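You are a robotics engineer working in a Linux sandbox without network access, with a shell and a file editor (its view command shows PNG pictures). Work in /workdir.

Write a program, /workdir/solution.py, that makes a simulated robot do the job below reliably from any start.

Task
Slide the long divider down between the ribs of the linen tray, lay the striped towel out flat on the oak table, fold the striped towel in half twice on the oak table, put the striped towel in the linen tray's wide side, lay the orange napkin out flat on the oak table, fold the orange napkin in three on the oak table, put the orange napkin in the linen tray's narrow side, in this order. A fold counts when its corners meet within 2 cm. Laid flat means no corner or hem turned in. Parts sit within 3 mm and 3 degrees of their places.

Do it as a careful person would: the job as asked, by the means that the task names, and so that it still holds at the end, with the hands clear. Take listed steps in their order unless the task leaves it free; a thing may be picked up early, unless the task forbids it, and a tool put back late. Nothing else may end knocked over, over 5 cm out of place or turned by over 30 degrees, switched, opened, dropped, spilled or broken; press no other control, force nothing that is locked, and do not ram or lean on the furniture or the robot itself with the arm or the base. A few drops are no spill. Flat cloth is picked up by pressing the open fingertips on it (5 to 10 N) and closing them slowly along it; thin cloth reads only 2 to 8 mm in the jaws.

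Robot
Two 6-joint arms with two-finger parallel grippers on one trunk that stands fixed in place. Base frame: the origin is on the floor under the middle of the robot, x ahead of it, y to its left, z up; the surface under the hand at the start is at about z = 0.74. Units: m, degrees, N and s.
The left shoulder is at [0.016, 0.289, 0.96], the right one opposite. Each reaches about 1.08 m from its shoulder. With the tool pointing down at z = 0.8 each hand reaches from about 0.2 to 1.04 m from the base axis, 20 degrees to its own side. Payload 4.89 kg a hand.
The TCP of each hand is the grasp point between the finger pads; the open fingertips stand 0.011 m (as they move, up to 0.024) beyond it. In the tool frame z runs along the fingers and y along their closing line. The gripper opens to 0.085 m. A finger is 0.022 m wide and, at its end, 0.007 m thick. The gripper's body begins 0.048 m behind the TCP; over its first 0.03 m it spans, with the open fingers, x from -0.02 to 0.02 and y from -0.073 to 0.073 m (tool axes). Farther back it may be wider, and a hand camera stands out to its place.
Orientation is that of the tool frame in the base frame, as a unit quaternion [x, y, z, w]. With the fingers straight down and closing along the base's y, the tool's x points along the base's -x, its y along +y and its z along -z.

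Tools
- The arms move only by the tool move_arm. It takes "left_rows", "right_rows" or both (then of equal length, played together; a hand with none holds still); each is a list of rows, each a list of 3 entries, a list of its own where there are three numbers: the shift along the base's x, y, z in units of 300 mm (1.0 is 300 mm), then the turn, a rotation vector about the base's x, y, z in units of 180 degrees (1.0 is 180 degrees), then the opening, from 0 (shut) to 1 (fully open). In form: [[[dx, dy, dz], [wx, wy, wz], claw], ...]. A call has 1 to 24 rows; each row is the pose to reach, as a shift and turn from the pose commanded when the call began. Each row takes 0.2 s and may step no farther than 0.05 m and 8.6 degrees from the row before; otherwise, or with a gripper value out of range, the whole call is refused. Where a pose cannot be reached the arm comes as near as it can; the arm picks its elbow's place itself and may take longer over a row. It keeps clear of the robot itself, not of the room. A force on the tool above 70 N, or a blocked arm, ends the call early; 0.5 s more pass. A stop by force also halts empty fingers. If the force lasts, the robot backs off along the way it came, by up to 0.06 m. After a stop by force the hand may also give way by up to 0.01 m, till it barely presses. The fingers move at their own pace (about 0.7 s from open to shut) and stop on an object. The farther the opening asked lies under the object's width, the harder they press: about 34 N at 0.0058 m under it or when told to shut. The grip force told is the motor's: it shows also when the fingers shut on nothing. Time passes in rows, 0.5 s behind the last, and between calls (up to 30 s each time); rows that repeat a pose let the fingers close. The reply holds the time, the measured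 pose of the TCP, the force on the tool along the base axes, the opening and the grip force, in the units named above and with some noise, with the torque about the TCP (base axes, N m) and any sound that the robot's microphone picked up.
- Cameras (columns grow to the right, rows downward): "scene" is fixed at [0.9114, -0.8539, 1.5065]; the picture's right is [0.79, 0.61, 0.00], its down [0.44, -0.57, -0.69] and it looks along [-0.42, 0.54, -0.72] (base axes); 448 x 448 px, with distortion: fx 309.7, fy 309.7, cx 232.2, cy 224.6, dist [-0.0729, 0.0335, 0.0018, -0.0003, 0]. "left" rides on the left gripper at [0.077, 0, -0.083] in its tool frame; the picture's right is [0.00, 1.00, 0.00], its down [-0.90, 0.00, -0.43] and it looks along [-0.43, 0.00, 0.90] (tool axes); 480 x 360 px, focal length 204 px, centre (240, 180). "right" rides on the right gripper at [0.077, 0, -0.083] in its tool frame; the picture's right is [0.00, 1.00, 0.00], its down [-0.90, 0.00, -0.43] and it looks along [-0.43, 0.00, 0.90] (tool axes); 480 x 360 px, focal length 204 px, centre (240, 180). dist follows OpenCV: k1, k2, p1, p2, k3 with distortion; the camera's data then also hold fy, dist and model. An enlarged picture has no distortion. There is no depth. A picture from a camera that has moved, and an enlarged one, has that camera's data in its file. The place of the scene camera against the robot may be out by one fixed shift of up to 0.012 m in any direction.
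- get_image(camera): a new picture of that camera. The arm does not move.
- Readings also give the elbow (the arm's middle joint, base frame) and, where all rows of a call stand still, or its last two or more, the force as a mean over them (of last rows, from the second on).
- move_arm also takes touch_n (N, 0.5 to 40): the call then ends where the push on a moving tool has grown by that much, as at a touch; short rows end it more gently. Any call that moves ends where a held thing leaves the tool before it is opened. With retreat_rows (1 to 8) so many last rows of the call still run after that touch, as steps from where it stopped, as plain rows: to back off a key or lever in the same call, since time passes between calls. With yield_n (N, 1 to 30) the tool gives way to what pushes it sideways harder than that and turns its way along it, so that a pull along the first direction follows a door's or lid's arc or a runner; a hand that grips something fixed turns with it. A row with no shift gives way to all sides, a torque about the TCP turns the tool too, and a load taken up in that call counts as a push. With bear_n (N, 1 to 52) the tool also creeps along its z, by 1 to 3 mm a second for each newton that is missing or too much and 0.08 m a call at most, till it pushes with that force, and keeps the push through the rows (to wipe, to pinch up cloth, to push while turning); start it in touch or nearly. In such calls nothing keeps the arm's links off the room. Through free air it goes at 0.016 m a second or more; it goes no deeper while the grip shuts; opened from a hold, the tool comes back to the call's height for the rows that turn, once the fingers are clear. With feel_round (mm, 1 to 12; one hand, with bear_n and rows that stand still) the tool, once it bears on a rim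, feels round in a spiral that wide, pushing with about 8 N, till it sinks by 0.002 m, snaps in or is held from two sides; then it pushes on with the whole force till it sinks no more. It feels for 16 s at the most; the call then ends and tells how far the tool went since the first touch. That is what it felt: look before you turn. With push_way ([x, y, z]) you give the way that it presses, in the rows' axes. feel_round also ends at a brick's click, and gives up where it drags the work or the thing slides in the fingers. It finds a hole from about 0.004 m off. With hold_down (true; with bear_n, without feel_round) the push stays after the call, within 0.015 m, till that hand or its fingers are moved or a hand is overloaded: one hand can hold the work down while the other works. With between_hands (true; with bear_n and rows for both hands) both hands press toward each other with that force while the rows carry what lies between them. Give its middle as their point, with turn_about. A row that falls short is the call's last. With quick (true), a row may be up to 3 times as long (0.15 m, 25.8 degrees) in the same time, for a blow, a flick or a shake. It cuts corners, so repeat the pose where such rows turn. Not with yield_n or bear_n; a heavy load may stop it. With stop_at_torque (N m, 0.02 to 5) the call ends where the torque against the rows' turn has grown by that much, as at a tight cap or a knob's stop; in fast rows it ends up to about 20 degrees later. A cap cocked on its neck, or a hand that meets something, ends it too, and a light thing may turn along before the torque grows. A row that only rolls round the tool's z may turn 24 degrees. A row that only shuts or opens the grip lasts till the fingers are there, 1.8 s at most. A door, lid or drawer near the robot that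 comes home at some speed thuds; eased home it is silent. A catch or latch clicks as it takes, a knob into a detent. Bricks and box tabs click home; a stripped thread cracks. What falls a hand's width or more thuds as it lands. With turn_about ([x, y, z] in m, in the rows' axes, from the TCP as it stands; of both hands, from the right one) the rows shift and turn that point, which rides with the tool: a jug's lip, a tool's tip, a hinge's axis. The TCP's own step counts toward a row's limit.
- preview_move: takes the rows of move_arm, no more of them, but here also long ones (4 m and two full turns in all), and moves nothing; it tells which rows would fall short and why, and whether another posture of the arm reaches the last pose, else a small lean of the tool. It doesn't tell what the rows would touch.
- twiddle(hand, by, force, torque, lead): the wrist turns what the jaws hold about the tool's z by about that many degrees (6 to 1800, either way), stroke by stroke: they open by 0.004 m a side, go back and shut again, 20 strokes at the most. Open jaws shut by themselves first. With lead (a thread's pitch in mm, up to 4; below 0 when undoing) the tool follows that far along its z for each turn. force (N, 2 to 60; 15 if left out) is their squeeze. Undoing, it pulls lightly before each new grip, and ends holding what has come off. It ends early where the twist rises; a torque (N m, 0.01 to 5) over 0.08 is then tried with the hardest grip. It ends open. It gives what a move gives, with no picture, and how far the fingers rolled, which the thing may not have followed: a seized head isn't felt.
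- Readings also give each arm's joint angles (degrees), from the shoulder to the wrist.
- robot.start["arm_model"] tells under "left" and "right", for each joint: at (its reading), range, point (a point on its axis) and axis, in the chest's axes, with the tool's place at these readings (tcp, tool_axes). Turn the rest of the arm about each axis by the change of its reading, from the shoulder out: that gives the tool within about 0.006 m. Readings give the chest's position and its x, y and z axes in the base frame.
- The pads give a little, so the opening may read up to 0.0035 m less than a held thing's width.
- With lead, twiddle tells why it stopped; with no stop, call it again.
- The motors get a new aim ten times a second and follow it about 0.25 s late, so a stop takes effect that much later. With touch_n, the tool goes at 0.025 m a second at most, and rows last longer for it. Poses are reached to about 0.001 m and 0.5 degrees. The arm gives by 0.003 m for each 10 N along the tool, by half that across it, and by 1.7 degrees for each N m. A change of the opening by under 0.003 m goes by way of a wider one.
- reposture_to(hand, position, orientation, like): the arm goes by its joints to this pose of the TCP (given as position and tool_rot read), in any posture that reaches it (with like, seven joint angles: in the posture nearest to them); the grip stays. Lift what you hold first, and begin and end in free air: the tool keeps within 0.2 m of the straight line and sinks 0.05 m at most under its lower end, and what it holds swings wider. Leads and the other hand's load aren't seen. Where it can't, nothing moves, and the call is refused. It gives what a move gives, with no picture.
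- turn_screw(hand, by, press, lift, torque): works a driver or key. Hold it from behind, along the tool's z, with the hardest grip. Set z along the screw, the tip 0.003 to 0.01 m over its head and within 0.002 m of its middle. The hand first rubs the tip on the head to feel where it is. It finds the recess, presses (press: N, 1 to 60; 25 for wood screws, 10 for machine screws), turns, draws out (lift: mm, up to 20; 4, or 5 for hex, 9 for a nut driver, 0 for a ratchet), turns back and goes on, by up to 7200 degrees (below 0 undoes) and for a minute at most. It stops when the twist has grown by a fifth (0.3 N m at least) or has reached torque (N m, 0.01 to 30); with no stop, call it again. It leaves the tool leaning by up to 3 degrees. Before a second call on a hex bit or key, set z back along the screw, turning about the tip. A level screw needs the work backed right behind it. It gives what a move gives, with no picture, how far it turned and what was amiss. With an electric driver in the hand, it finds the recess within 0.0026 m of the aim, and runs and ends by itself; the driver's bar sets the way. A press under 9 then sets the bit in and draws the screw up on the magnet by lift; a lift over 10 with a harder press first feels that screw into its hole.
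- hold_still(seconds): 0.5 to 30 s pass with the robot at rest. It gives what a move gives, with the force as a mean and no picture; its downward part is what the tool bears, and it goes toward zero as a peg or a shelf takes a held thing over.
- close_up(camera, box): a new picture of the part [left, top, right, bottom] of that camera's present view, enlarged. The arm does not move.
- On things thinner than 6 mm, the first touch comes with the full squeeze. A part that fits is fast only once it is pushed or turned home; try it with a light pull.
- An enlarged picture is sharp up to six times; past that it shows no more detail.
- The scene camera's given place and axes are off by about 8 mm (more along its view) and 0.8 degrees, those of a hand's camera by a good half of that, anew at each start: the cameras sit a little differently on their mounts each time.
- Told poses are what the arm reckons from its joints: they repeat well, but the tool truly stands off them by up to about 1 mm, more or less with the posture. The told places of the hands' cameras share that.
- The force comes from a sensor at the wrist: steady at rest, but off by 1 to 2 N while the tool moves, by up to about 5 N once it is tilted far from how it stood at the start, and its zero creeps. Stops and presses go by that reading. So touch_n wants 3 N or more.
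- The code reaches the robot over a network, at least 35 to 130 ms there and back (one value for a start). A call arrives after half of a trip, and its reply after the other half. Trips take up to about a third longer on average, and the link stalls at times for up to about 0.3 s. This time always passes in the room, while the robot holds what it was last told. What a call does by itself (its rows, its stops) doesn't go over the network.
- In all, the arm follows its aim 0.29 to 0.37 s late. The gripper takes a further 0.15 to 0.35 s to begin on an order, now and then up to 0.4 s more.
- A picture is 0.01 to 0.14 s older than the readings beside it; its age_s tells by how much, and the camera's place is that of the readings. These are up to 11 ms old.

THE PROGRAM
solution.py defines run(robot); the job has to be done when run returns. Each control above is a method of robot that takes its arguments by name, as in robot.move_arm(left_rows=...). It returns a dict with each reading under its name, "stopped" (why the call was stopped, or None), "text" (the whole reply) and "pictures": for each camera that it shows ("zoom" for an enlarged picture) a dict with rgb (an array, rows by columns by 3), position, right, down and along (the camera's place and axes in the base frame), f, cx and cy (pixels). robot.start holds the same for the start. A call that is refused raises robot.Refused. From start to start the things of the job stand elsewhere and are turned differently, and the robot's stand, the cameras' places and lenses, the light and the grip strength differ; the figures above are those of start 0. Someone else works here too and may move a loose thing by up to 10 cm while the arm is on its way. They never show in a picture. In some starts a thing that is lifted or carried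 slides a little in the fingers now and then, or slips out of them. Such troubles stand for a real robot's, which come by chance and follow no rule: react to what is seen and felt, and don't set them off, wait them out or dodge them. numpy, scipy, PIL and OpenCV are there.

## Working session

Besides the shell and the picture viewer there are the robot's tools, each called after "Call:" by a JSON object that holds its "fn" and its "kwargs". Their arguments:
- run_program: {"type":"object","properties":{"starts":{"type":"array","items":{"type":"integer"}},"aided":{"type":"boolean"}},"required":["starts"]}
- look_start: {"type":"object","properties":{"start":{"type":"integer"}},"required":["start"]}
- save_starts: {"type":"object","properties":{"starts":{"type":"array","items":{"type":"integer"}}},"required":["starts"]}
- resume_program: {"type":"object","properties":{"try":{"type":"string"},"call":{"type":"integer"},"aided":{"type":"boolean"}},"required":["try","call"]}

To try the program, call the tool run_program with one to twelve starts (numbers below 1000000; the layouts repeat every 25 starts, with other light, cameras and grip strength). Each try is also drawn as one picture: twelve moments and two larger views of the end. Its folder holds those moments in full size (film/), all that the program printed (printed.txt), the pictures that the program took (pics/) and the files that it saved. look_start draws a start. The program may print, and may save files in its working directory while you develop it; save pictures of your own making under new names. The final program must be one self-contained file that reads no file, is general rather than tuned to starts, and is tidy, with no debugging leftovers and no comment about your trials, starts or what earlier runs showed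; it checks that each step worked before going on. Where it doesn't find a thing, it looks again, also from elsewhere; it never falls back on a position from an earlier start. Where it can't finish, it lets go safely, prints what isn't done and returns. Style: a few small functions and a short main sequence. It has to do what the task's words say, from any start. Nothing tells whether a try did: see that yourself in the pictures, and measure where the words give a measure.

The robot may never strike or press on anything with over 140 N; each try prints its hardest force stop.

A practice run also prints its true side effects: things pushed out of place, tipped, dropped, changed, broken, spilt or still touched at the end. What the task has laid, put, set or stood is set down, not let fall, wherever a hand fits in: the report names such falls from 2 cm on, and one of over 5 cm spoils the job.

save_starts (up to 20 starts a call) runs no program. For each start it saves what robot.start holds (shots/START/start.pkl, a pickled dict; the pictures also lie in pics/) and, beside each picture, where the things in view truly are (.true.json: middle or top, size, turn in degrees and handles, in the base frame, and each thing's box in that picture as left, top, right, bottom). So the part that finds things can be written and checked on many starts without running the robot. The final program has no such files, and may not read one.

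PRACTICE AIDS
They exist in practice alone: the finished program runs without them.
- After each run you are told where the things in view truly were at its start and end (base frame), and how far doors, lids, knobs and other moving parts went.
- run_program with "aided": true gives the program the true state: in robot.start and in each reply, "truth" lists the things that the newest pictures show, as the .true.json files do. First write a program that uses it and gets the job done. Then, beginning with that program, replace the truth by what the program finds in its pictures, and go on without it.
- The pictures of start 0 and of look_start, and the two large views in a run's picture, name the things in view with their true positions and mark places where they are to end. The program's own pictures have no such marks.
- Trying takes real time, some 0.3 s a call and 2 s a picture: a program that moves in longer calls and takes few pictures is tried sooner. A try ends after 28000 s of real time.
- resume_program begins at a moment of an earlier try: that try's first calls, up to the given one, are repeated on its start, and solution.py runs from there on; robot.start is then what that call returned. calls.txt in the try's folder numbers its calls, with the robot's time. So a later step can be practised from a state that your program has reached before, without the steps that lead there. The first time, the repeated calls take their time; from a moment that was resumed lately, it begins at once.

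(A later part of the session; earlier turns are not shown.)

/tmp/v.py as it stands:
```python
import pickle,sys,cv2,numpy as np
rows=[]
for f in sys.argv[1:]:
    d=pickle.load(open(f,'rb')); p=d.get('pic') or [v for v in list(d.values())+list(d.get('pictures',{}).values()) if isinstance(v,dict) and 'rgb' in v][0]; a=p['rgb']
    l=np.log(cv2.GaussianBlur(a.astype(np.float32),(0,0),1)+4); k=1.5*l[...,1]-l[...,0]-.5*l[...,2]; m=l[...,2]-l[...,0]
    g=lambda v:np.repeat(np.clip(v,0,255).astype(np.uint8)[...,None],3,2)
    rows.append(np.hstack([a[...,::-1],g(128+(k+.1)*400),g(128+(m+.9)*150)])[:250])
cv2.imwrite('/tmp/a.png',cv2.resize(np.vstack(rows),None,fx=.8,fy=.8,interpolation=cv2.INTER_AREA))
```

```bash
cd /workdir; cat dev/p/5_cloth.py dev/p/6_hands.py
```

```text
# ---------------------------------------------------------------- finding cloth

def disc(radius):
    return cv2.getStructuringElement(cv2.MORPH_ELLIPSE, (2 * radius + 1,) * 2)


def striped(colours, _):
    """Green, and the white beside it."""
    green = cv2.morphologyEx(np.uint8(colours @ HUE > 0.33), cv2.MORPH_OPEN, disc(1))
    return (colours @ ORANGE < -0.2) & (cv2.dilate(green, disc(5)) > 0)


def orange(colours, off_table):
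    """What is nearer in colour to the most orange place than to the wood round it."""
    floor = off_table & (colours @ (GREY - BRIGHT / 2) > 0.1)
    shade = cv2.GaussianBlur(colours @ ORANGE * ~floor, (3, 3), 1)
    patch = largest_patch(shade > max(0.6 * cv2.blur(np.nan_to_num(shade), (21, 21)).max(), 0.08))
    for _ in range(3):
        ring = (cv2.dilate(np.uint8(patch), disc(12)) > patch) & np.isfinite(shade)
        if ring.any():
            patch = largest_patch(shade > (np.nanmedian(shade[patch]) + min(np.median(shade[ring]), 0.05)) / 2)
    return patch


@dataclass
class Cloth:
    name: str
    pattern: callable
    long: float
    wide: float
    spots: np.ndarray = None     # what it covered when last seen
    corners: np.ndarray = None

    def side(self, direction):
        """The left and right end of the side that faces this way, then those of the opposite side."""
        turns = [np.roll(self.corners, k, 0)[[1, 0, 2, 3]] for k in range(4)]
        return max(turns, key=lambda c: level(c[0] + c[1] - c[2] - c[3]) @ direction)

    def ends(self, direction):
        """The middle of the side that faces this way, and that of the opposite side."""
        return self.side(direction).reshape(2, 2, 3).mean(1)

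    def extent(self, direction):
        return length(np.subtract(*self.ends(direction)))

    def border(self, direction):
        """Where both open fingertips just reach the side that faces this way, and the way it faces."""
        a, b, _, _ = self.side(direction)
        out = np.cross(level(a - b), UP)
        ahead, aside = np.array([out, level(a - b)]) @ (self.spots - middle(a, b)).T
        depth = min(ahead[abs(aside - finger) < 0.005].max(initial=-0.05) for finger in (-0.043, 0.043))
        return middle(a, b) + out * (depth + 0.001), out

    def misfit(self, long, wide):
        """How much longer each side is than that of a rectangle of this size."""
        sides = length(self.corners - np.roll(self.corners, 1, 0))
        return np.roll(sides, int(sides @ [1, -1, 1, -1] < 0)) - [long, wide, long, wide]


def largest_patch(mask):
    mask = cv2.morphologyEx(cv2.morphologyEx(np.uint8(mask), cv2.MORPH_OPEN, disc(1)), cv2.MORPH_CLOSE, disc(3))
    contours, _ = cv2.findContours(mask, cv2.RETR_EXTERNAL, cv2.CHAIN_APPROX_NONE)
    return cv2.drawContours(mask * 0, sorted(contours, key=cv2.contourArea)[-1:], -1, 1, cv2.FILLED) > 0


def outline(bench, view, cloth):
    """The spots that the cloth covers, their corners (anticlockwise), and whether all of it is in view."""
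    points = bench.table(0.002, 0, -0.06)[:-30, 30:]
    colours = view.colours(points + UP * 0.003)
    patch = largest_patch(cloth.pattern(colours, (points[..., 0] < bench.near) | (points[..., 1] > bench.end)))
    if patch.sum() < 1000:
        return None, None, False
    spots = points[patch]
    angle = cv2.minAreaRect(np.float32(spots[:, :2]))[2]
    diagonals = np.array([way(angle + 45 + 90 * k) for k in range(4)])
    corners = spots[np.argmax(spots @ diagonals.T, 0)] + diagonals * 0.004
    return spots, corners, np.isfinite(colours[cv2.dilate(np.uint8(patch), disc(3)) > 0]).all()


def find(bench, cloth, place, yaw=90):
    """Look down on the cloth; where it is not wholly in view, look again from elsewhere."""
    elsewhere = [bench.place(*spot) for spot in ((0.4, 0), (0.4, -0.24), (0.15, 0.5), (0.48, 0.5), (0.4, 0.15))]
    for attempt in range(8):
        left = place[1] > bench.place(0, 0.22)[1]
        camera, other = (bench.left, "right") if left else (bench.right, "left")
        offset = [np.clip(place[0], 0.3 if left else 0.42, 0.72) - place[0], 0, min(0.44 + 0.03 * attempt, 0.56)]
        bench.arms.go(bench.aside(other))
        view = camera.look(at(place), offset, 0 if left else yaw)
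        cloth.spots, cloth.corners, whole = outline(bench, view, cloth)
        if whole:
            return cloth
        place = elsewhere[attempt % 5] if cloth.corners is None else middle(*cloth.corners)
    raise Failed(f"the {cloth.name} is not found")


def corner_near(bench, camera, cloth, expected):
    """The corner of the cloth that the camera sees near where one is expected."""
    _, corners, _ = outline(bench, camera.look(), cloth)
    near = [] if corners is None else [p for p in corners if length(p - expected) < 0.03]
    return min(near, key=lambda p: length(p - expected), default=expected)


def still_there(bench, cloth):
    """Make sure, with the hands just above it, that the cloth has not been moved."""
    known = np.float32(cloth.corners[:, :2])
    for camera in (bench.left, bench.right):
        _, corners, _ = outline(bench, camera.look(), cloth)
        if corners is None or min(cv2.pointPolygonTest(known, tuple(p[:2]), True) for p in corners) < -0.018:
            raise Again(f"the {cloth.name} has been moved")


# ---------------------------------------------------------------- handling cloth

def over(grips, height, gap):
    """The goals that hold the lowest corner of the open fingers this high above each grip's point."""
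    goals = {}
    for hand, (p, rot) in grips.items():
        corner = [0.011, gap / 2 + 0.007, -drawn_back(gap)]
        goals[hand] = (p + UP * (height + abs(rot.as_matrix()[2]) @ corner), rot, gap)
    return goals


def drawn_back(gap):
    """How much shorter the fingers are when open."""
    return 0.0125 * (gap / OPEN) ** 3.5


def press(arms, grips, gap):
    arms.go(over(grips, 0.07, gap), over(grips, 0.025, gap))
    free = {h: arms.push(h) for h in grips}
    arms.go(*(over(grips, height, gap) for height in (0.007, 0.004, 0.002, 0.001, 0, -0.001)))
    for _ in range(5):
        lack = {h: PRESS - arms.push(h) + free[h] for h in grips}
        if max(map(abs, lack.values())) < 0.2 * PRESS:
            break
        arms.go({h: (arms.aim[h][0] - UP * GIVE * lack[h],) for h in grips}, step=0.001)


def drag(arms, grips, *goals, gap=0.08):
    """Slide the cloth over the table under the open fingertips."""
    press(arms, grips, gap)
    sunk = {h: arms.aim[h][0] - p for h, (p, _, _) in over(grips, 0, gap).items()}
    arms.go(*({h: (p + sunk[h], rot) for h, (p, rot, _) in over(goal, 0, gap).items()} for goal in goals), step=0.035)
    arms.shift(grips, UP * 0.09)


def pinch(bench, cloth, left, right, gap):
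    """Pinch up a ridge from left to right. Returns a function that gives goals for carrying the ridge."""
    arms, centre, line = bench.arms, middle(left, right), heading(left - right)
    grips = {**reach("left", left, tool(line - 180, 4)), **reach("right", right, tool(line, 4))}
    arms.go(over(grips, 0.07, gap), hold=2)
    still_there(bench, cloth)
    press(arms, grips, gap)
    arms.shift(HANDS, 0, 0.0, rows=int(gap / 0.006), bear_n=PRESS)
    arms.aim.update({h: (*arms.pose(h), 0.0) for h in HANDS})
    arms.shift(HANDS, UP * 0.005, hold=1)
    if min(map(arms.width, HANDS)) < 0.0008:
        arms.shift(HANDS, 0, gap, rows=3)
        arms.shift(HANDS, UP * 0.09)
        raise Again(f"the {cloth.name} is not pinched")

    def carried(to, height, new_line=line, roll=0):
        spin, goals = turn(UP, new_line - line), {}
        for hand, (p, rot) in grips.items():
            goals.update(reach(hand, at(to + spin.apply(p - centre), height), turn(way(new_line), roll) * spin * rot))
        return goals
    return carried


def let_go(arms, hands, away):
    """Raise the upper finger off the cloth and draw the lower one out from under it."""
    across = arms.aim[hands[0]][1].apply(Y)
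    arms.shift(hands, across * np.sign(across[2]) * 0.012, 0.028, rows=3, hold=2)
    arms.shift(hands, away * 0.038 + UP * 0.01, step=0.013)
    arms.shift(hands, UP * 0.09)


def rolled(direction, roll):
    """Fingers closing in the upright plane of this direction, and pointing toward it by roll."""
    return turn(np.cross(direction, UP), roll) * tool(heading(direction) + 90)


def sweep(arms, origin, direction, *stations, **options):
    """Take the left hand through stations (distance along the direction, height, roll)."""
    arms.go(*(reach("left", at(origin + direction * along, height), rolled(direction, roll), 0.3)
              for along, height, roll in stations), **options)


def tow(arms, p, direction, stops):
    """Drag a strip by its front, the hand turning as the strip trails behind it."""
    goals, tail = [{"left": (p, tool(heading(direction) % 180 - 90, -12))}], p - direction * 0.2
    for stop in stops:
        for p in np.linspace(p, stop, int(length(stop - p) / 0.033) + 2)[1:]:
            tail = p - level(p - tail) * 0.2
            goals.append({"left": (p, tool(heading(p - tail) % 180 - 90, -12))})
    drag(arms, *goals, gap=0.07)


def bring_over_edge(bench, cloth, overhang):
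    """Slide a folded cloth along the front of the tray until its end sticks out over the table's left edge."""
    lane = bench.near + 0.1
    for _ in range(5):
        front, back = cloth.ends(Y)
        direction = level(front - back)
        if abs(front[1] - bench.end - overhang) < 0.005 and direction[1] > 0.98:
            return
        if front[1] < bench.end - 0.06:
            corner = [at([lane - 0.015, bench.tray.centre[1] - 0.14])] * int(front[1] < bench.tray.centre[1] - 0.085)
            tow(bench.arms, front - direction * 0.075, direction, corner + [at([lane, bench.end - 0.1])])
        else:
            drag(bench.arms, {"left": (front - direction * 0.08, tool(heading(direction) - 90, -12))},
                 {"left": (at([lane, bench.end + overhang - 0.08]), tool(0, -12))}, gap=0.07)
        find(bench, cloth, at([lane, bench.end - length(front - back) / 2]))
    raise Failed(f"the {cloth.name} does not come to the table's edge")


def take_by_end(bench, cloth, overhang):
    """Grip all layers of a folded cloth, one finger under its overhanging end; returns where."""
    bring_over_edge(bench, cloth, overhang)
    arms, edge = bench.arms, at([cloth.ends(Y)[0][0], bench.end])
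    rot = rolled(-Y, 52)

    def lower_finger(inward, height, gap=0.07):
        return {"left": (at(edge - Y * inward, height) + rot.apply([0, -gap / 2, drawn_back(gap)]), rot, gap)}

    arms.go(lower_finger(-0.06, 0.08), lower_finger(-0.05, -0.028))
    arms.go(lower_finger(-0.005, -0.028), step=0.015)
    arms.go(lower_finger(-0.004, -0.003), lower_finger(-0.001, 0.005), step=0.008)
    arms.go(lower_finger(0.003, 0.022, 0.0), rows=9, hold=5)
    if arms.width("left") < 0.0008:
        arms.go(lower_finger(-0.05, 0.04, 0.03), lower_finger(-0.05, 0.12))
        find(bench, cloth, middle(*cloth.corners))
        raise Again(f"the end of the {cloth.name} is not gripped")
    return edge
```

```bash
cd /workdir; cat dev/p/7_steps.py; cat dev/b.sh dev/hook.py dev/x.py
```

```text
# ---------------------------------------------------------------- laying out, folding and stowing

def push_back(bench, cloth):
    """Slide a cloth out of the room that the other one needs."""
    front, back = find(bench, cloth, bench.place(0.55, 0.04)).ends(-X)
    if cloth.corners[:, 0].min() < bench.near + 0.48:
        drag(bench.arms, reach("right", front + level(back - front) * 0.16, tool(heading(back - front), 20)),
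             reach("right", bench.place(0.67, 0.035), tool(0, 20)), gap=0.04)
        if find(bench, cloth, bench.place(0.62, 0.035)).corners[:, 0].min() < bench.near + 0.47:
            raise Again(f"the {cloth.name} is in the way")


def fetch(bench, cloth):
    """Slide a rumpled cloth to the front and turn it so that its pleats run from left to right."""
    a, b, c, d = find(bench, cloth, bench.place(0.55, -0.1)).side(Y)
    pleats = (heading(max(a + b - c - d, a + c - b - d, key=length)) - 45) % 180 + 45
    start, yaw = middle(a, b, c, d), (pleats - 45) % 90 + 45
    if pleats < 135:
        via, goal = at([bench.near + 0.33, start[1]]), bench.place(0.28)
    else:
        start, via, goal = start - X * 0.03, bench.place(0.4, -0.06), bench.place(max(0.45 - bench.near, 0.1), 0.03)
    drag(bench.arms, reach("right", start, tool(yaw)), reach("right", via, tool(yaw)),
         reach("right", goal, tool(yaw + 90 - pleats)), gap=0.075)
    if length(middle(*find(bench, cloth, goal).corners) - goal) > 0.08:
        raise Again(f"the {cloth.name} did not come along")


def pull_out(bench, cloth, x):
    """Draw the far hem back to x."""
    (hem, out), goal = cloth.border(X), bench.place(x - bench.near)
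    drag(bench.arms, reach("right", hem - out * 0.014, tool(heading(out), -10)), reach("right", goal, tool(0, -10)))
    find(bench, cloth, goal - X * cloth.long / 2)


def pull_in(bench, cloth):
    """Draw the near hem to the table's edge, where a part of it that is turned under falls open."""
    hem, out = cloth.border(-X)
    edge, inside = (reach("left", bench.place(x), tool(0, -4)) for x in (0.008, 0.113))
    bench.arms.go(bench.aside("right"))
    drag(bench.arms, reach("left", hem - out * 0.027, tool(heading(-out), -4)), edge)
    if cloth.extent(X) > cloth.long - 0.085:
        drag(bench.arms, inside, *[edge] * 5, inside)
    find(bench, cloth, bench.place(cloth.long / 3))


def flatten(bench, cloth):
    """Draw the cloth to and fro by its hems until its outline has its full size."""
    goal = max(bench.near + 0.02 + cloth.long, 0.66)
    if cloth.extent(X) < 0.17:
        pull_out(bench, cloth, goal)
    for attempt in range(7):
        if cloth.misfit(cloth.long, cloth.wide).min() > -0.012 - 0.002 * attempt:
            return
        pull_in(bench, cloth)
        pull_out(bench, cloth, goal)
    raise Failed(f"the {cloth.name} does not lie flat")


def turn_across(bench, cloth):
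    """Turn the flat cloth by two corners until each hand can reach one of its hems."""
    _, left, right, _ = cloth.side(-X)
    centre, inward = middle(*cloth.corners), level(right - left) * 0.035
    angle = 121 - heading(np.subtract(*cloth.ends(-X))) % 360
    goal = bench.place(min(0.255, 0.56 - bench.near), -0.12)

    def grips(share):
        spin, to = turn(UP, angle * share), centre + (goal - centre) * share
        return {**reach("left", to + spin.apply(left + inward - centre), spin * tool(-30, 18 * share - 18)),
                **reach("right", to + spin.apply(right - inward - centre), spin * tool(120))}

    drag(bench.arms, *map(grips, np.linspace(0, 1, 10)), gap=0.04)
    if find(bench, cloth, goal, 31).extent(way(121)) < cloth.long - 0.03:
        raise Failed(f"the {cloth.name} did not turn flat")


def check_fold(cloth, long, wide):
    misfit = abs(cloth.misfit(long, wide)).max()
    if misfit > 0.05:
        raise Failed(f"the outline of the folded {cloth.name} is {misfit * 100:.0f} cm off")


def fold_lengthwise(bench, cloth):
    """Lift the cloth by the middle of both hems, so that its halves hang together, and lay it down."""
    arms, (left, right) = bench.arms, find(bench, cloth, middle(*cloth.corners), 31).ends(way(121))
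    inward, start, drop = level(right - left) * 0.022, middle(left, right), cloth.wide / 2 - 0.02
    ridge = pinch(bench, cloth, left + inward, right - inward, 0.04)
    line, ahead, end = 105, way(15), bench.place(0.255, -0.085)
    foot = end - ahead * (drop + 0.05)
    arms.go(ridge(start, 0.012), ridge(start, drop * 0.6), ridge(start, drop + 0.02),
            ridge(middle(start, foot), drop + 0.04, line + 8), ridge(foot, drop + 0.035, line), step=0.03, hold=5)
    arms.go(ridge(foot + ahead * 0.01, drop + 0.02, line), ridge(foot + ahead * 0.09, drop - 0.02, line, 20),
            ridge(end - ahead * 0.02, 0.035, line, 40), ridge(end, 0.012, line, 40), step=0.02)
    let_go(arms, HANDS, ahead)
    check_fold(find(bench, cloth, end - ahead * 0.07, 15), cloth.long, cloth.wide / 2)


def fold_across(bench, cloth):
    """Carry one end of the strip over, and lay its hem on that of the other."""
    take_by_end(bench, cloth, 0.024)
    (a, b, c, d), (front, back) = cloth.side(Y), cloth.ends(Y)
    ahead, skew = level(back - front), np.clip(heading(b - a) + heading(d - c), -12, 12)
    end = back - ahead * (front[1] - bench.end + 0.004) - X * 0.008
    arc = ((0.36, 0.05, 10), (0.31, 0.09, -35), (0.28, 0.115, -45), (0.23, 0.15, -45), (0.17, 0.15, -45),
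           (0.11, 0.13, -45), (0.055, 0.08, -45), (0, 0.018, -45))
    bench.arms.go(*(reach("left", at(end - ahead * left, height), rolled(way(skew * (1 - left / 0.4) - 90), roll), 0.3)
                    for left, height, roll in arc), step=0.025)
    let_go(bench.arms, ["left"], ahead)
    check_fold(find(bench, cloth, back - ahead * cloth.long / 4), cloth.long / 2, cloth.wide / 2)


def turn_round(bench, cloth):
    """Turn the folded cloth end for end, so that it will be carried by the end where its layers are loose."""
    front, back = cloth.ends(-Y)
    tow(bench.arms, front + level(back - front) * 0.075, level(front - back), [bench.place(0.1, 0.06), bench.place(0.15, -0.06)])
    front, back = find(bench, cloth, bench.place(0.14, -0.02)).ends(-Y)
    drag(bench.arms, {"left": (middle(front, back), tool(heading(front - back)))},
         {"left": (bench.place(0.14, -0.02), tool(95))})
    if length(find(bench, cloth, bench.place(0.14, -0.02)).misfit(cloth.long / 2, cloth.wide / 2)) > 0.06:
        raise Failed(f"the {cloth.name} did not keep its folds")


def fold_in_three(bench, cloth):
    """Lift the cloth a third from its near hem, and lay that ridge on the far hem."""
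    arms, (right, left, _, _) = bench.arms, find(bench, cloth, middle(*cloth.corners)).side(-X)
    gap, third, inward = 0.044, cloth.long / 3, level(right - left)
    ahead, swing = np.cross(UP, inward), third - gap / 2
    left, right = left + ahead * (third - 0.002) + inward * 0.022, right + ahead * (third - 0.009) - inward * 0.017
    ridge, start = pinch(bench, cloth, left, right, gap), middle(left, right)
    arms.go(ridge(start, 0.012), ridge(start + ahead * swing * 0.3, swing * 0.82),
            ridge(start + ahead * swing, swing + 0.012, roll=15), step=0.015, hold=2)
    hem = [corner_near(bench, camera, cloth, corner - ahead * gap / 2)
           for camera, corner in zip((bench.left, bench.right), cloth.side(X))]
    line = heading(hem[0] - hem[1])
    ahead = way(line - 90)
    end = middle(*hem) - ahead * gap / 2 + inward * 0.0025
    arms.go(ridge(end - ahead * swing * 0.35, swing * 0.76, line, 33), ridge(end, 0.018, line, 33), step=0.015)
    let_go(arms, HANDS, ahead)
    check_fold(find(bench, cloth, end - ahead * 0.02), cloth.wide, third)


def stow(bench, cloth, side):
    """Let the folded cloth hang from one end, draw its foot over the tray's far wall and lay it in."""
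    arms, tray, shape = bench.arms, bench.tray, cloth.misfit(0, 0)
    edge = take_by_end(bench, cloth, 0.027)
    long = cloth.extent(Y)
    centre, along, end = at(tray.point(Y * side)), tray.rot.apply(X), max(0.17 - long, -0.085)
    sweep(arms, edge, -Y, (0.03, 0.07, 35), (0.06, 0.16, 15), (0.08, long + 0.075, 0), step=0.025)
    sweep(arms, centre, along, (0.2, long + 0.075, 15), step=0.03, hold=6)
    sweep(arms, centre, along, (0.2, long - 0.005, 20), (0.095, long - 0.04, 30), (0.205 - long, 0.045, 30),
          (end + 0.015, 0.026, 28), (end, 0.024, 28), step=0.02)
    let_go(arms, ["left"], -along)
    find(bench, cloth, centre)


# ---------------------------------------------------------------- the job

def stand_clear(arms):
    """Set down whatever is held, open the fingers and raise both hands."""
    for hand in HANDS:
        p, _, gap = arms.aim[hand]
        if gap < 0.001 < arms.width(hand):
            arms.go({hand: (at(p, 0.015),)}, touch_n=6)
        arms.shift([hand], 0, max(gap, arms.width(hand) + 0.02), rows=3)
        arms.go({hand: (at(p, max(p[2] - TABLE, 0.2)),)})


def attempt(bench, step, *things):
    for _ in range(10):
        try:
            return step(bench, *things)
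        except Again as trouble:
            print(f"Trying again: {trouble}.")
            stand_clear(bench.arms)
    raise Failed("ten attempts went wrong")


def run(robot):
    bench = Bench(robot)
    towel, napkin = Cloth("striped towel", striped, 0.448, 0.29), Cloth("orange napkin", orange, 0.277, 0.268)
    steps = [("finding the table and the tray", survey),
             ("sliding the divider in", insert_divider),
             ("making room for the towel", push_back, napkin),
             ("fetching the towel", fetch, towel),
             ("laying the towel flat", flatten, towel),
             ("turning the towel", turn_across, towel),
             ("folding the towel once", fold_lengthwise, towel),
             ("folding the towel again", fold_across, towel),
             ("turning the folded towel", turn_round, towel),
             ("putting the towel in the wide side", stow, towel, WIDE_SIDE),
             ("fetching the napkin", fetch, napkin),
             ("laying the napkin flat", flatten, napkin),
             ("folding the napkin in three", fold_in_three, napkin),
             ("putting the napkin in the narrow side", stow, napkin, NARROW_SIDE)]
    try:
        while steps:
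            attempt(bench, *steps[0][1:])
            steps.pop(0)
        print("The job is done.")
    except (Failed, robot.Refused) as trouble:
        print(f"Stopped: {trouble}. Not done: {', '.join(step[0] for step in steps)}.")
        stand_clear(bench.arms)
#!/bin/bash
cd /workdir; cat dev/p/*.py dev/hook.py dev/x.py > solution.py; python3 -c "import solution"

# ================= debug hook
import pickle, traceback
np.set_printoptions(precision=1, suppress=True, linewidth=250)
KNOWN, REC, CLOCK = {}, [], [0]
def log(*a):
    with open("log.txt", "a") as f: print("%4.0f" % CLOCK[0], *a, file=f)
def mm(v, d=0): return str(np.round(np.asarray(v, float) * 1000, d).astype(float if d else int).tolist()).replace(" ", "")
class Spy:
    def __init__(s, robot): s.robot, s.start, s.Refused, s.n = robot, robot.start, robot.Refused, 0; s.keep("start", {}, robot.start)
    def keep(s, name, kw, rep):
        KNOWN.update({x["name"]: x for x in (rep.get("truth") or [])}); CLOCK[0] = rep.get("time", CLOCK[0])
        if name in ("get_image", "close_up"):
            for p in rep["pictures"].values():
                pickle.dump(dict(pic=p, truth=rep.get("truth"), cam=kw["camera"], t=CLOCK[0], call=s.n, who=[f.name for f in traceback.extract_stack()][-9:-2], cal=STATE()), open("p%03d.pkl" % len(REC), "wb")); REC.append(1)
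        elif name == "move_arm":
            extra = [l for l in rep["text"].split("\n") if not l.startswith(("left_", "right_", "chest", "time", "left joints", "right joints", "hardest")) and "stops so far" not in l]
            if extra and not ("held thing" in rep["text"] and min(r[-1][2] for k, r in kw.items() if k.endswith("rows")) > 0): log("  !", " | ".join(extra).replace("; the commanded pose is now the measured one", " CP").replace("approached as far as the arm can", "")[:200])
    def __getattr__(s, name):
        def call(**kw): s.n += 1; rep = getattr(s.robot, name)(**kw); s.keep(name, kw, rep); return rep
        return call
B = []
def STATE(): return B and dict(near=B[0].near, end=B[0].end, tray=B[0].tray and (B[0].tray.centre, B[0].tray.rot.as_quat()), left=(B[0].left.mount, B[0].left.oak.copy()), right=(B[0].right.mount, B[0].right.oak.copy()))
_init = Bench.__init__
def _i(s, r): _init(s, r); B.append(s)
Bench.__init__ = _i
def wrap(name, after):
    f = globals()[name]
    def g(*a, **k):
        try: r = f(*a, **k)
        except (Again, Failed) as e: log("RAISE", name, repr(e)); raise
        try: after(r, *a, **k)
        except Exception as e: log("hookerr", name, repr(e))
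        return r
    globals()[name] = g
def rel(box):
    if box.size is TRAY_SIZE or not B[0].tray: return mm(box.centre[:2], 1) + " %.2f" % heading(box.rot.apply(X))
    t = B[0].tray; return mm(t.rot.inv().apply(box.centre - at(t.point(Y * SLOT), 0.03)), 1) + mm((t.rot.inv() * box.rot).as_euler("xyz", degrees=True) / 1000, 2)
wrap("fit", lambda r, box, views, free, spans, cameras=(): log("fit", "T" if box.size is TRAY_SIZE else "D", len(REC), len(views), mm(spans[-1]), rel(r[0]), "%.2f" % r[1], *(mm(c.mount, 1) for c in cameras)))
wrap("carry", lambda r, *a, **k: log("carry", rel(r), mm(B[0].arms.width("left"), 1)))
wrap("survey", lambda r, b: log("table", mm([b.near, b.end], 1), KNOWN.get("oak table", {}).get("top"), KNOWN.get("linen tray", {}).get("centre")))
def guarded(f):
    def g(robot):
        try: f(robot)
        except Exception: log("EXC", traceback.format_exc()[-700:])
    return g
def own(c): return np.array(KNOWN[c.name]["own_corners"])
def _f(r, b, c, *a):
    if c.name not in KNOWN: return log("see", len(REC) - 1, c.name[0], mm(c.misfit(0, 0)))
    T = np.array(KNOWN[c.name]["corners"]); d = c.corners[:, :2] - T[length(T[None, :, :2] - c.corners[:, None, :2]).argmin(1), :2]; o = own(c)
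    log("see", len(REC) - 1, traceback.extract_stack()[-3].name, c.name[0], mm(middle(*c.corners)[:2] - b.place(0)[:2]), "sides", mm(c.misfit(0, 0)), "own", mm(length(o - np.roll(o, 1, 0))), "open", KNOWN[c.name]["lies_open"], "top", mm(KNOWN[c.name]["top_z"] - TABLE), "err", mm(length(d)))
wrap("find", _f)
def score(c, stage):
    if c.name not in KNOWN: return ""
    o = own(c); T = np.array(KNOWN[c.name]["corners"])
    if c.name[0] == "o":
        v = level(o[3] - o[2]); u = np.cross(v, UP)
        return "H" + mm([(o[3] - o[0]) @ u, (o[2] - o[1]) @ u]) + "lat" + mm([(o[0] - o[3]) @ v, (o[1] - o[2]) @ v]) + "out" + mm(np.sort(length(T - np.roll(T, 1, 0))))
    if stage == "fold_lengthwise":
        v = level(o[0] - o[3]); u = np.cross(v, UP); return "E" + mm([[(o[i] - o[j]) @ u, (o[i] - o[j]) @ v] for i, j in ((1, 0), (2, 3))])
    u = level(np.subtract(*c.ends(-Y if stage == "fold_across" else X))); v = np.cross(UP, u)
    return "E" + mm([[(o[i] - o[3]) @ u, (o[i] - o[3]) @ v] for i in range(3)]) + "max" + mm(length(o[:, None, :2] - o[None, :, :2]).max())
def _a(r, b, step, *things):
    n = step.__name__; extra = ""
    if n.startswith("fold") or n == "stow": extra = score(things[0], n)
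    if n == "stow" and things[0].name in KNOWN:
        T = b.tray.rot.inv().apply(np.array(KNOWN[things[0].name]["corners"]) - b.tray.point(Y * things[1])); extra += " x" + mm([T[:, 0].min(), T[:, 0].max()]) + "y" + mm([T[:, 1].min(), T[:, 1].max()]) + "top" + mm(KNOWN[things[0].name]["top_z"] - TABLE)
    if n == "flatten" and things[0].name in KNOWN: extra = KNOWN[things[0].name]["lies_open"]
    log("DONE", n, extra)
_sv = survey; survey.__name__ = "survey"
wrap("attempt", _a)
wrap("pinch", lambda r, b, *a: log("pinch", mm([b.arms.width(h) for h in HANDS], 1)))
wrap("take_by_end", lambda r, b, c, o: log("bite", mm(b.arms.width("left"), 1), "over", mm(c.side(Y)[:2, 1] - b.end), c.name in KNOWN and mm(np.sort(np.array(KNOWN[c.name]["corners"])[:, 1])[2:] - KNOWN["oak table"]["top"][1] - 0.6)))
wrap("corner_near", lambda r, b, cam, c, p: log("hem", mm((r - p)[:2]), c.name in KNOWN and mm((r - own(c)[3 if cam.hand == "left" else 2])[:2])))
_run = run
def print(*a, **k):
    import builtins; builtins.print(*a, **k)
    if not k: log("PRINT", str(a[0])[:130])
run = guarded(lambda robot: _run(Spy(robot)))
DROP = [1]
_pu = pick_up_divider
def pick_up_divider(b):
    d = _pu(b)
    if DROP and DROP.pop():
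        rng = np.random.default_rng(int(b.tray.centre[0] * 1e5)); t = rng.uniform(0.15, 1); seat = at(b.tray.point(Y * SLOT), 0.085)
        carry(b.arms, d, (d.centre + (seat - d.centre) * t, turn(UP, heading(d.rot.apply(X)) * (1 - t)) * turn(X, rng.choice([-12, 12])))); b.arms.shift(["left"], 0, 0.02, hold=3); log("PRINT drop at %.2f" % t); raise Again("test drop")
    return d
```

```bash
cd /workdir; cat dev/v.py dev/s.sh dev/off.py dev/ed.py dev/dv.py; ls runs | tail -5; ls runs/051* | head -30; python3 dev/v.py 051 fold_across
```

```text
# python3 dev/v.py RUN regex [starts] : top-down crops of the logged looks
exec(open('dev/off.py').read())
import re
ims=[]; n=0
for d in sorted(glob.glob(f'runs/{sys.argv[1]}_start*')):
    if len(sys.argv)>3 and d.split('start')[1] not in sys.argv[3].split(','): continue
    L=[l.split() for l in open(d+'/log.txt') if ' see ' in l and re.search(sys.argv[2],l)]
    if not L: continue
    b,V,D=load(d[5:]); row=[]
    for l in L:
        k=int(l[2]); t=[x for x in D[k]['truth'] or [] if x['name'][:2]=={'s':'st','o':'or'}[l[4]]]
        c=b.place(0)[:2]+np.array(eval(l[5]))/1000; R=float(os.environ.get('R',0.17))
        P=grid(c-R,c+R-1e-6,R/140,0.003)[::-1,::-1]
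        a=cv2.remap(draw(V[k],g=0.8),V[k].pixels(P).astype(np.float32),None,cv2.INTER_CUBIC)
        for i,p in enumerate(t[0]['own_corners'] if t else []): cv2.circle(a,tuple(((c-p[:2])[::-1]*140/R+140).astype(int)),2,[(0,0,255),(0,255,255),(255,255,0),(255,0,0)][i],-1)
        cv2.putText(a,f"{d.split('start')[1]} {k} {l[3][:12]}",(3,14),0,.5,(255,255,255),1); row.append(a)
    ims.append(row); n=max(n,len(row))
if os.environ.get('C'): sheet(sum(ims,[]),int(os.environ['C']))
else: sheet([a for r in ims for a in r+[r[0]*0]*(n-len(r))],n)
#!/bin/bash
# summary of a run
for d in /workdir/runs/$1_start*; do echo "${d##*_start}:" $(grep -E 'DONE (fold|stow|flatten)|PRINT|EXC|Error|hookerr|  !' $d/log.txt | grep -v 'changed by as much' | sed -E 's/^ *([0-9]+) DONE (fold_)?/\1 /; s/PRINT //; s/lengthwise/F1/; s/across/F2/; s/in_three/F3/; s/flatten/fl/' | cut -c1-150 | tr '\n' '|'); done
import pickle,glob,time,os,sys
exec(''.join(open(f).read() for f in sorted(glob.glob('dev/p/*.py'))))
np.set_printoptions(precision=1,suppress=True,linewidth=200)
def load(run,k=None):
    D=[pickle.load(open(f,'rb')) for f in sorted(glob.glob(f'runs/{run}/p[0-9]*.pkl'))]
    b=Bench.__new__(Bench); b.left,b.right=Camera(None,'left'),Camera(None,'right'); c=D[min(24,len(D)-1) if k is None else k]['cal']
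    b.near,b.end=c['near'],c['end']; b.tray=Box(c['tray'][0],Rot.from_quat(c['tray'][1]),TRAY_SIZE,PALE_WOOD)
    for h in HANDS: getattr(b,h).mount,getattr(b,h).oak=c[h]
    return b,[View(getattr(b,d['cam']),d['pic']) for d in D],D
def draw(v,box=None,span=0.003,g=1):
    a=np.ascontiguousarray((255*(v.rgb/255)**g).astype(np.uint8)[...,::-1])
    if box is None: return a
    for c,al in box.outline(v.frame()[0]):
        p=v.pixels(box.point(c+np.outer(np.linspace(-.5,.5,40),al*box.size)))
        for q in p: cv2.circle(a,tuple(np.clip(q*16,-1e5,1e5).astype(int)),8,(255,255,0),-1,cv2.LINE_AA,4)
    for m in edge_marks(v,box,span)[0]:
        cv2.circle(a,tuple(((v.centre+v.focal*m[2,:2]/m[2,2])*16).astype(int)),16,(0,0,255),-1,cv2.LINE_AA,4)
    return a
def sheet(ims,cols,sc=1):
    ims=list(ims)
    while len(ims)%cols: ims.append(ims[0]*0)
    cv2.imwrite('/tmp/a.png',cv2.resize(np.vstack([np.hstack(ims[i:i+cols]) for i in range(0,len(ims),cols)]),None,fx=sc,fy=sc,interpolation=cv2.INTER_AREA))
if os.path.exists('/tmp/a.png'): os.remove('/tmp/a.png')
class Replay:
    def __init__(s,run,k=0): s.D=[pickle.load(open(f,'rb')) for f in sorted(glob.glob(f'runs/{run}/p[0-9]*.pkl'))]; s.k=k; s.robot=s; s.T={x['name']:x for d in s.D[:3] for x in d['truth'] or []}
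    def go(s,*a,**k): pass
    shift=go
    def get_image(s,camera,**k): s.k+=1; p=s.D[s.k-1]['pic']; return dict(pictures={camera:p,'zoom':p})
    close_up=get_image
def replay(run):
    b=Bench.__new__(Bench); b.arms=Replay(run); b.left,b.right=Camera(b.arms,'left'),Camera(b.arms,'right'); return b
import glob
def sub(a,b,files='dev/p/*.py'):
    hits=[f for f in glob.glob(files) if a in open(f).read()]
    assert len(hits)==1 and open(hits[0]).read().count(a)==1,(a,hits)
    s=open(hits[0]).read(); open(hits[0],'w').write(s.replace(a,b))
def redef(name,new,files='dev/p/*.py'):
    import re
    for f in glob.glob(files):
        s=open(f).read(); m=re.search(r'^( *)def %s\(.*?\n(?=\n*(?:\1[^ \n]|[^ \n]|\Z))'%name,s,re.S|re.M)
        if m: open(f,'w').write(s[:m.start()]+new.strip('\n')+'\n'+s[m.end():]); return
    raise KeyError(name)
exec(open('dev/off.py').read())
ims=[]
for s in sys.argv[2].split(','):
    b,V,D=load(f'{sys.argv[1]}_start{s}',30); print('==',s); last=None; n=0
    for k,d in enumerate(D):
        if d['who'][-1]!='look' or 'insert_divider' not in d['who']: continue
        t=[x for x in d['truth'] if x['name']=='long divider']; tr=[x for x in d['truth'] if x['name']=='linen tray']
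        if not t: continue
        t=t[0]; p=(b.tray.rot.inv().apply(t['centre']-at(b.tray.point(Y*SLOT),0.03))*1000).round().astype(int)
        if last is not None and abs(p-last).max()<4: continue
        last=p; n+=1
        if 1<n<int(sys.argv[3]): print(int(d['t']),k,d['who'][-2][:7],p,round(t['yaw']-heading(b.tray.rot.apply(X))),t.get('tilt'),'T',((tr[0]['centre']-b.tray.centre)[:2]*1000).round() if tr else '',end=' | ')
        if n==2: a=draw(V[k],g=.7)[:240,80:400].copy(); cv2.putText(a,s,(5,20),0,.7,(255,255,255),2); ims.append(a)
    print()
sheet(ims,4,1.2)
051_start19
051_start2
051_start22
051_start4
051_start9
runs/051_start0:
calls.txt
film
film.png
log.txt
p000.pkl
p001.pkl
p002.pkl
p003.pkl
p004.pkl
p005.pkl
p006.pkl
p007.pkl
p008.pkl
p009.pkl
p010.pkl
p011.pkl
p012.pkl
p013.pkl
p014.pkl
p015.pkl
p016.pkl
p017.pkl
p018.pkl
p019.pkl
p020.pkl
p021.pkl
p022.pkl
p023.pkl
p024.pkl
```

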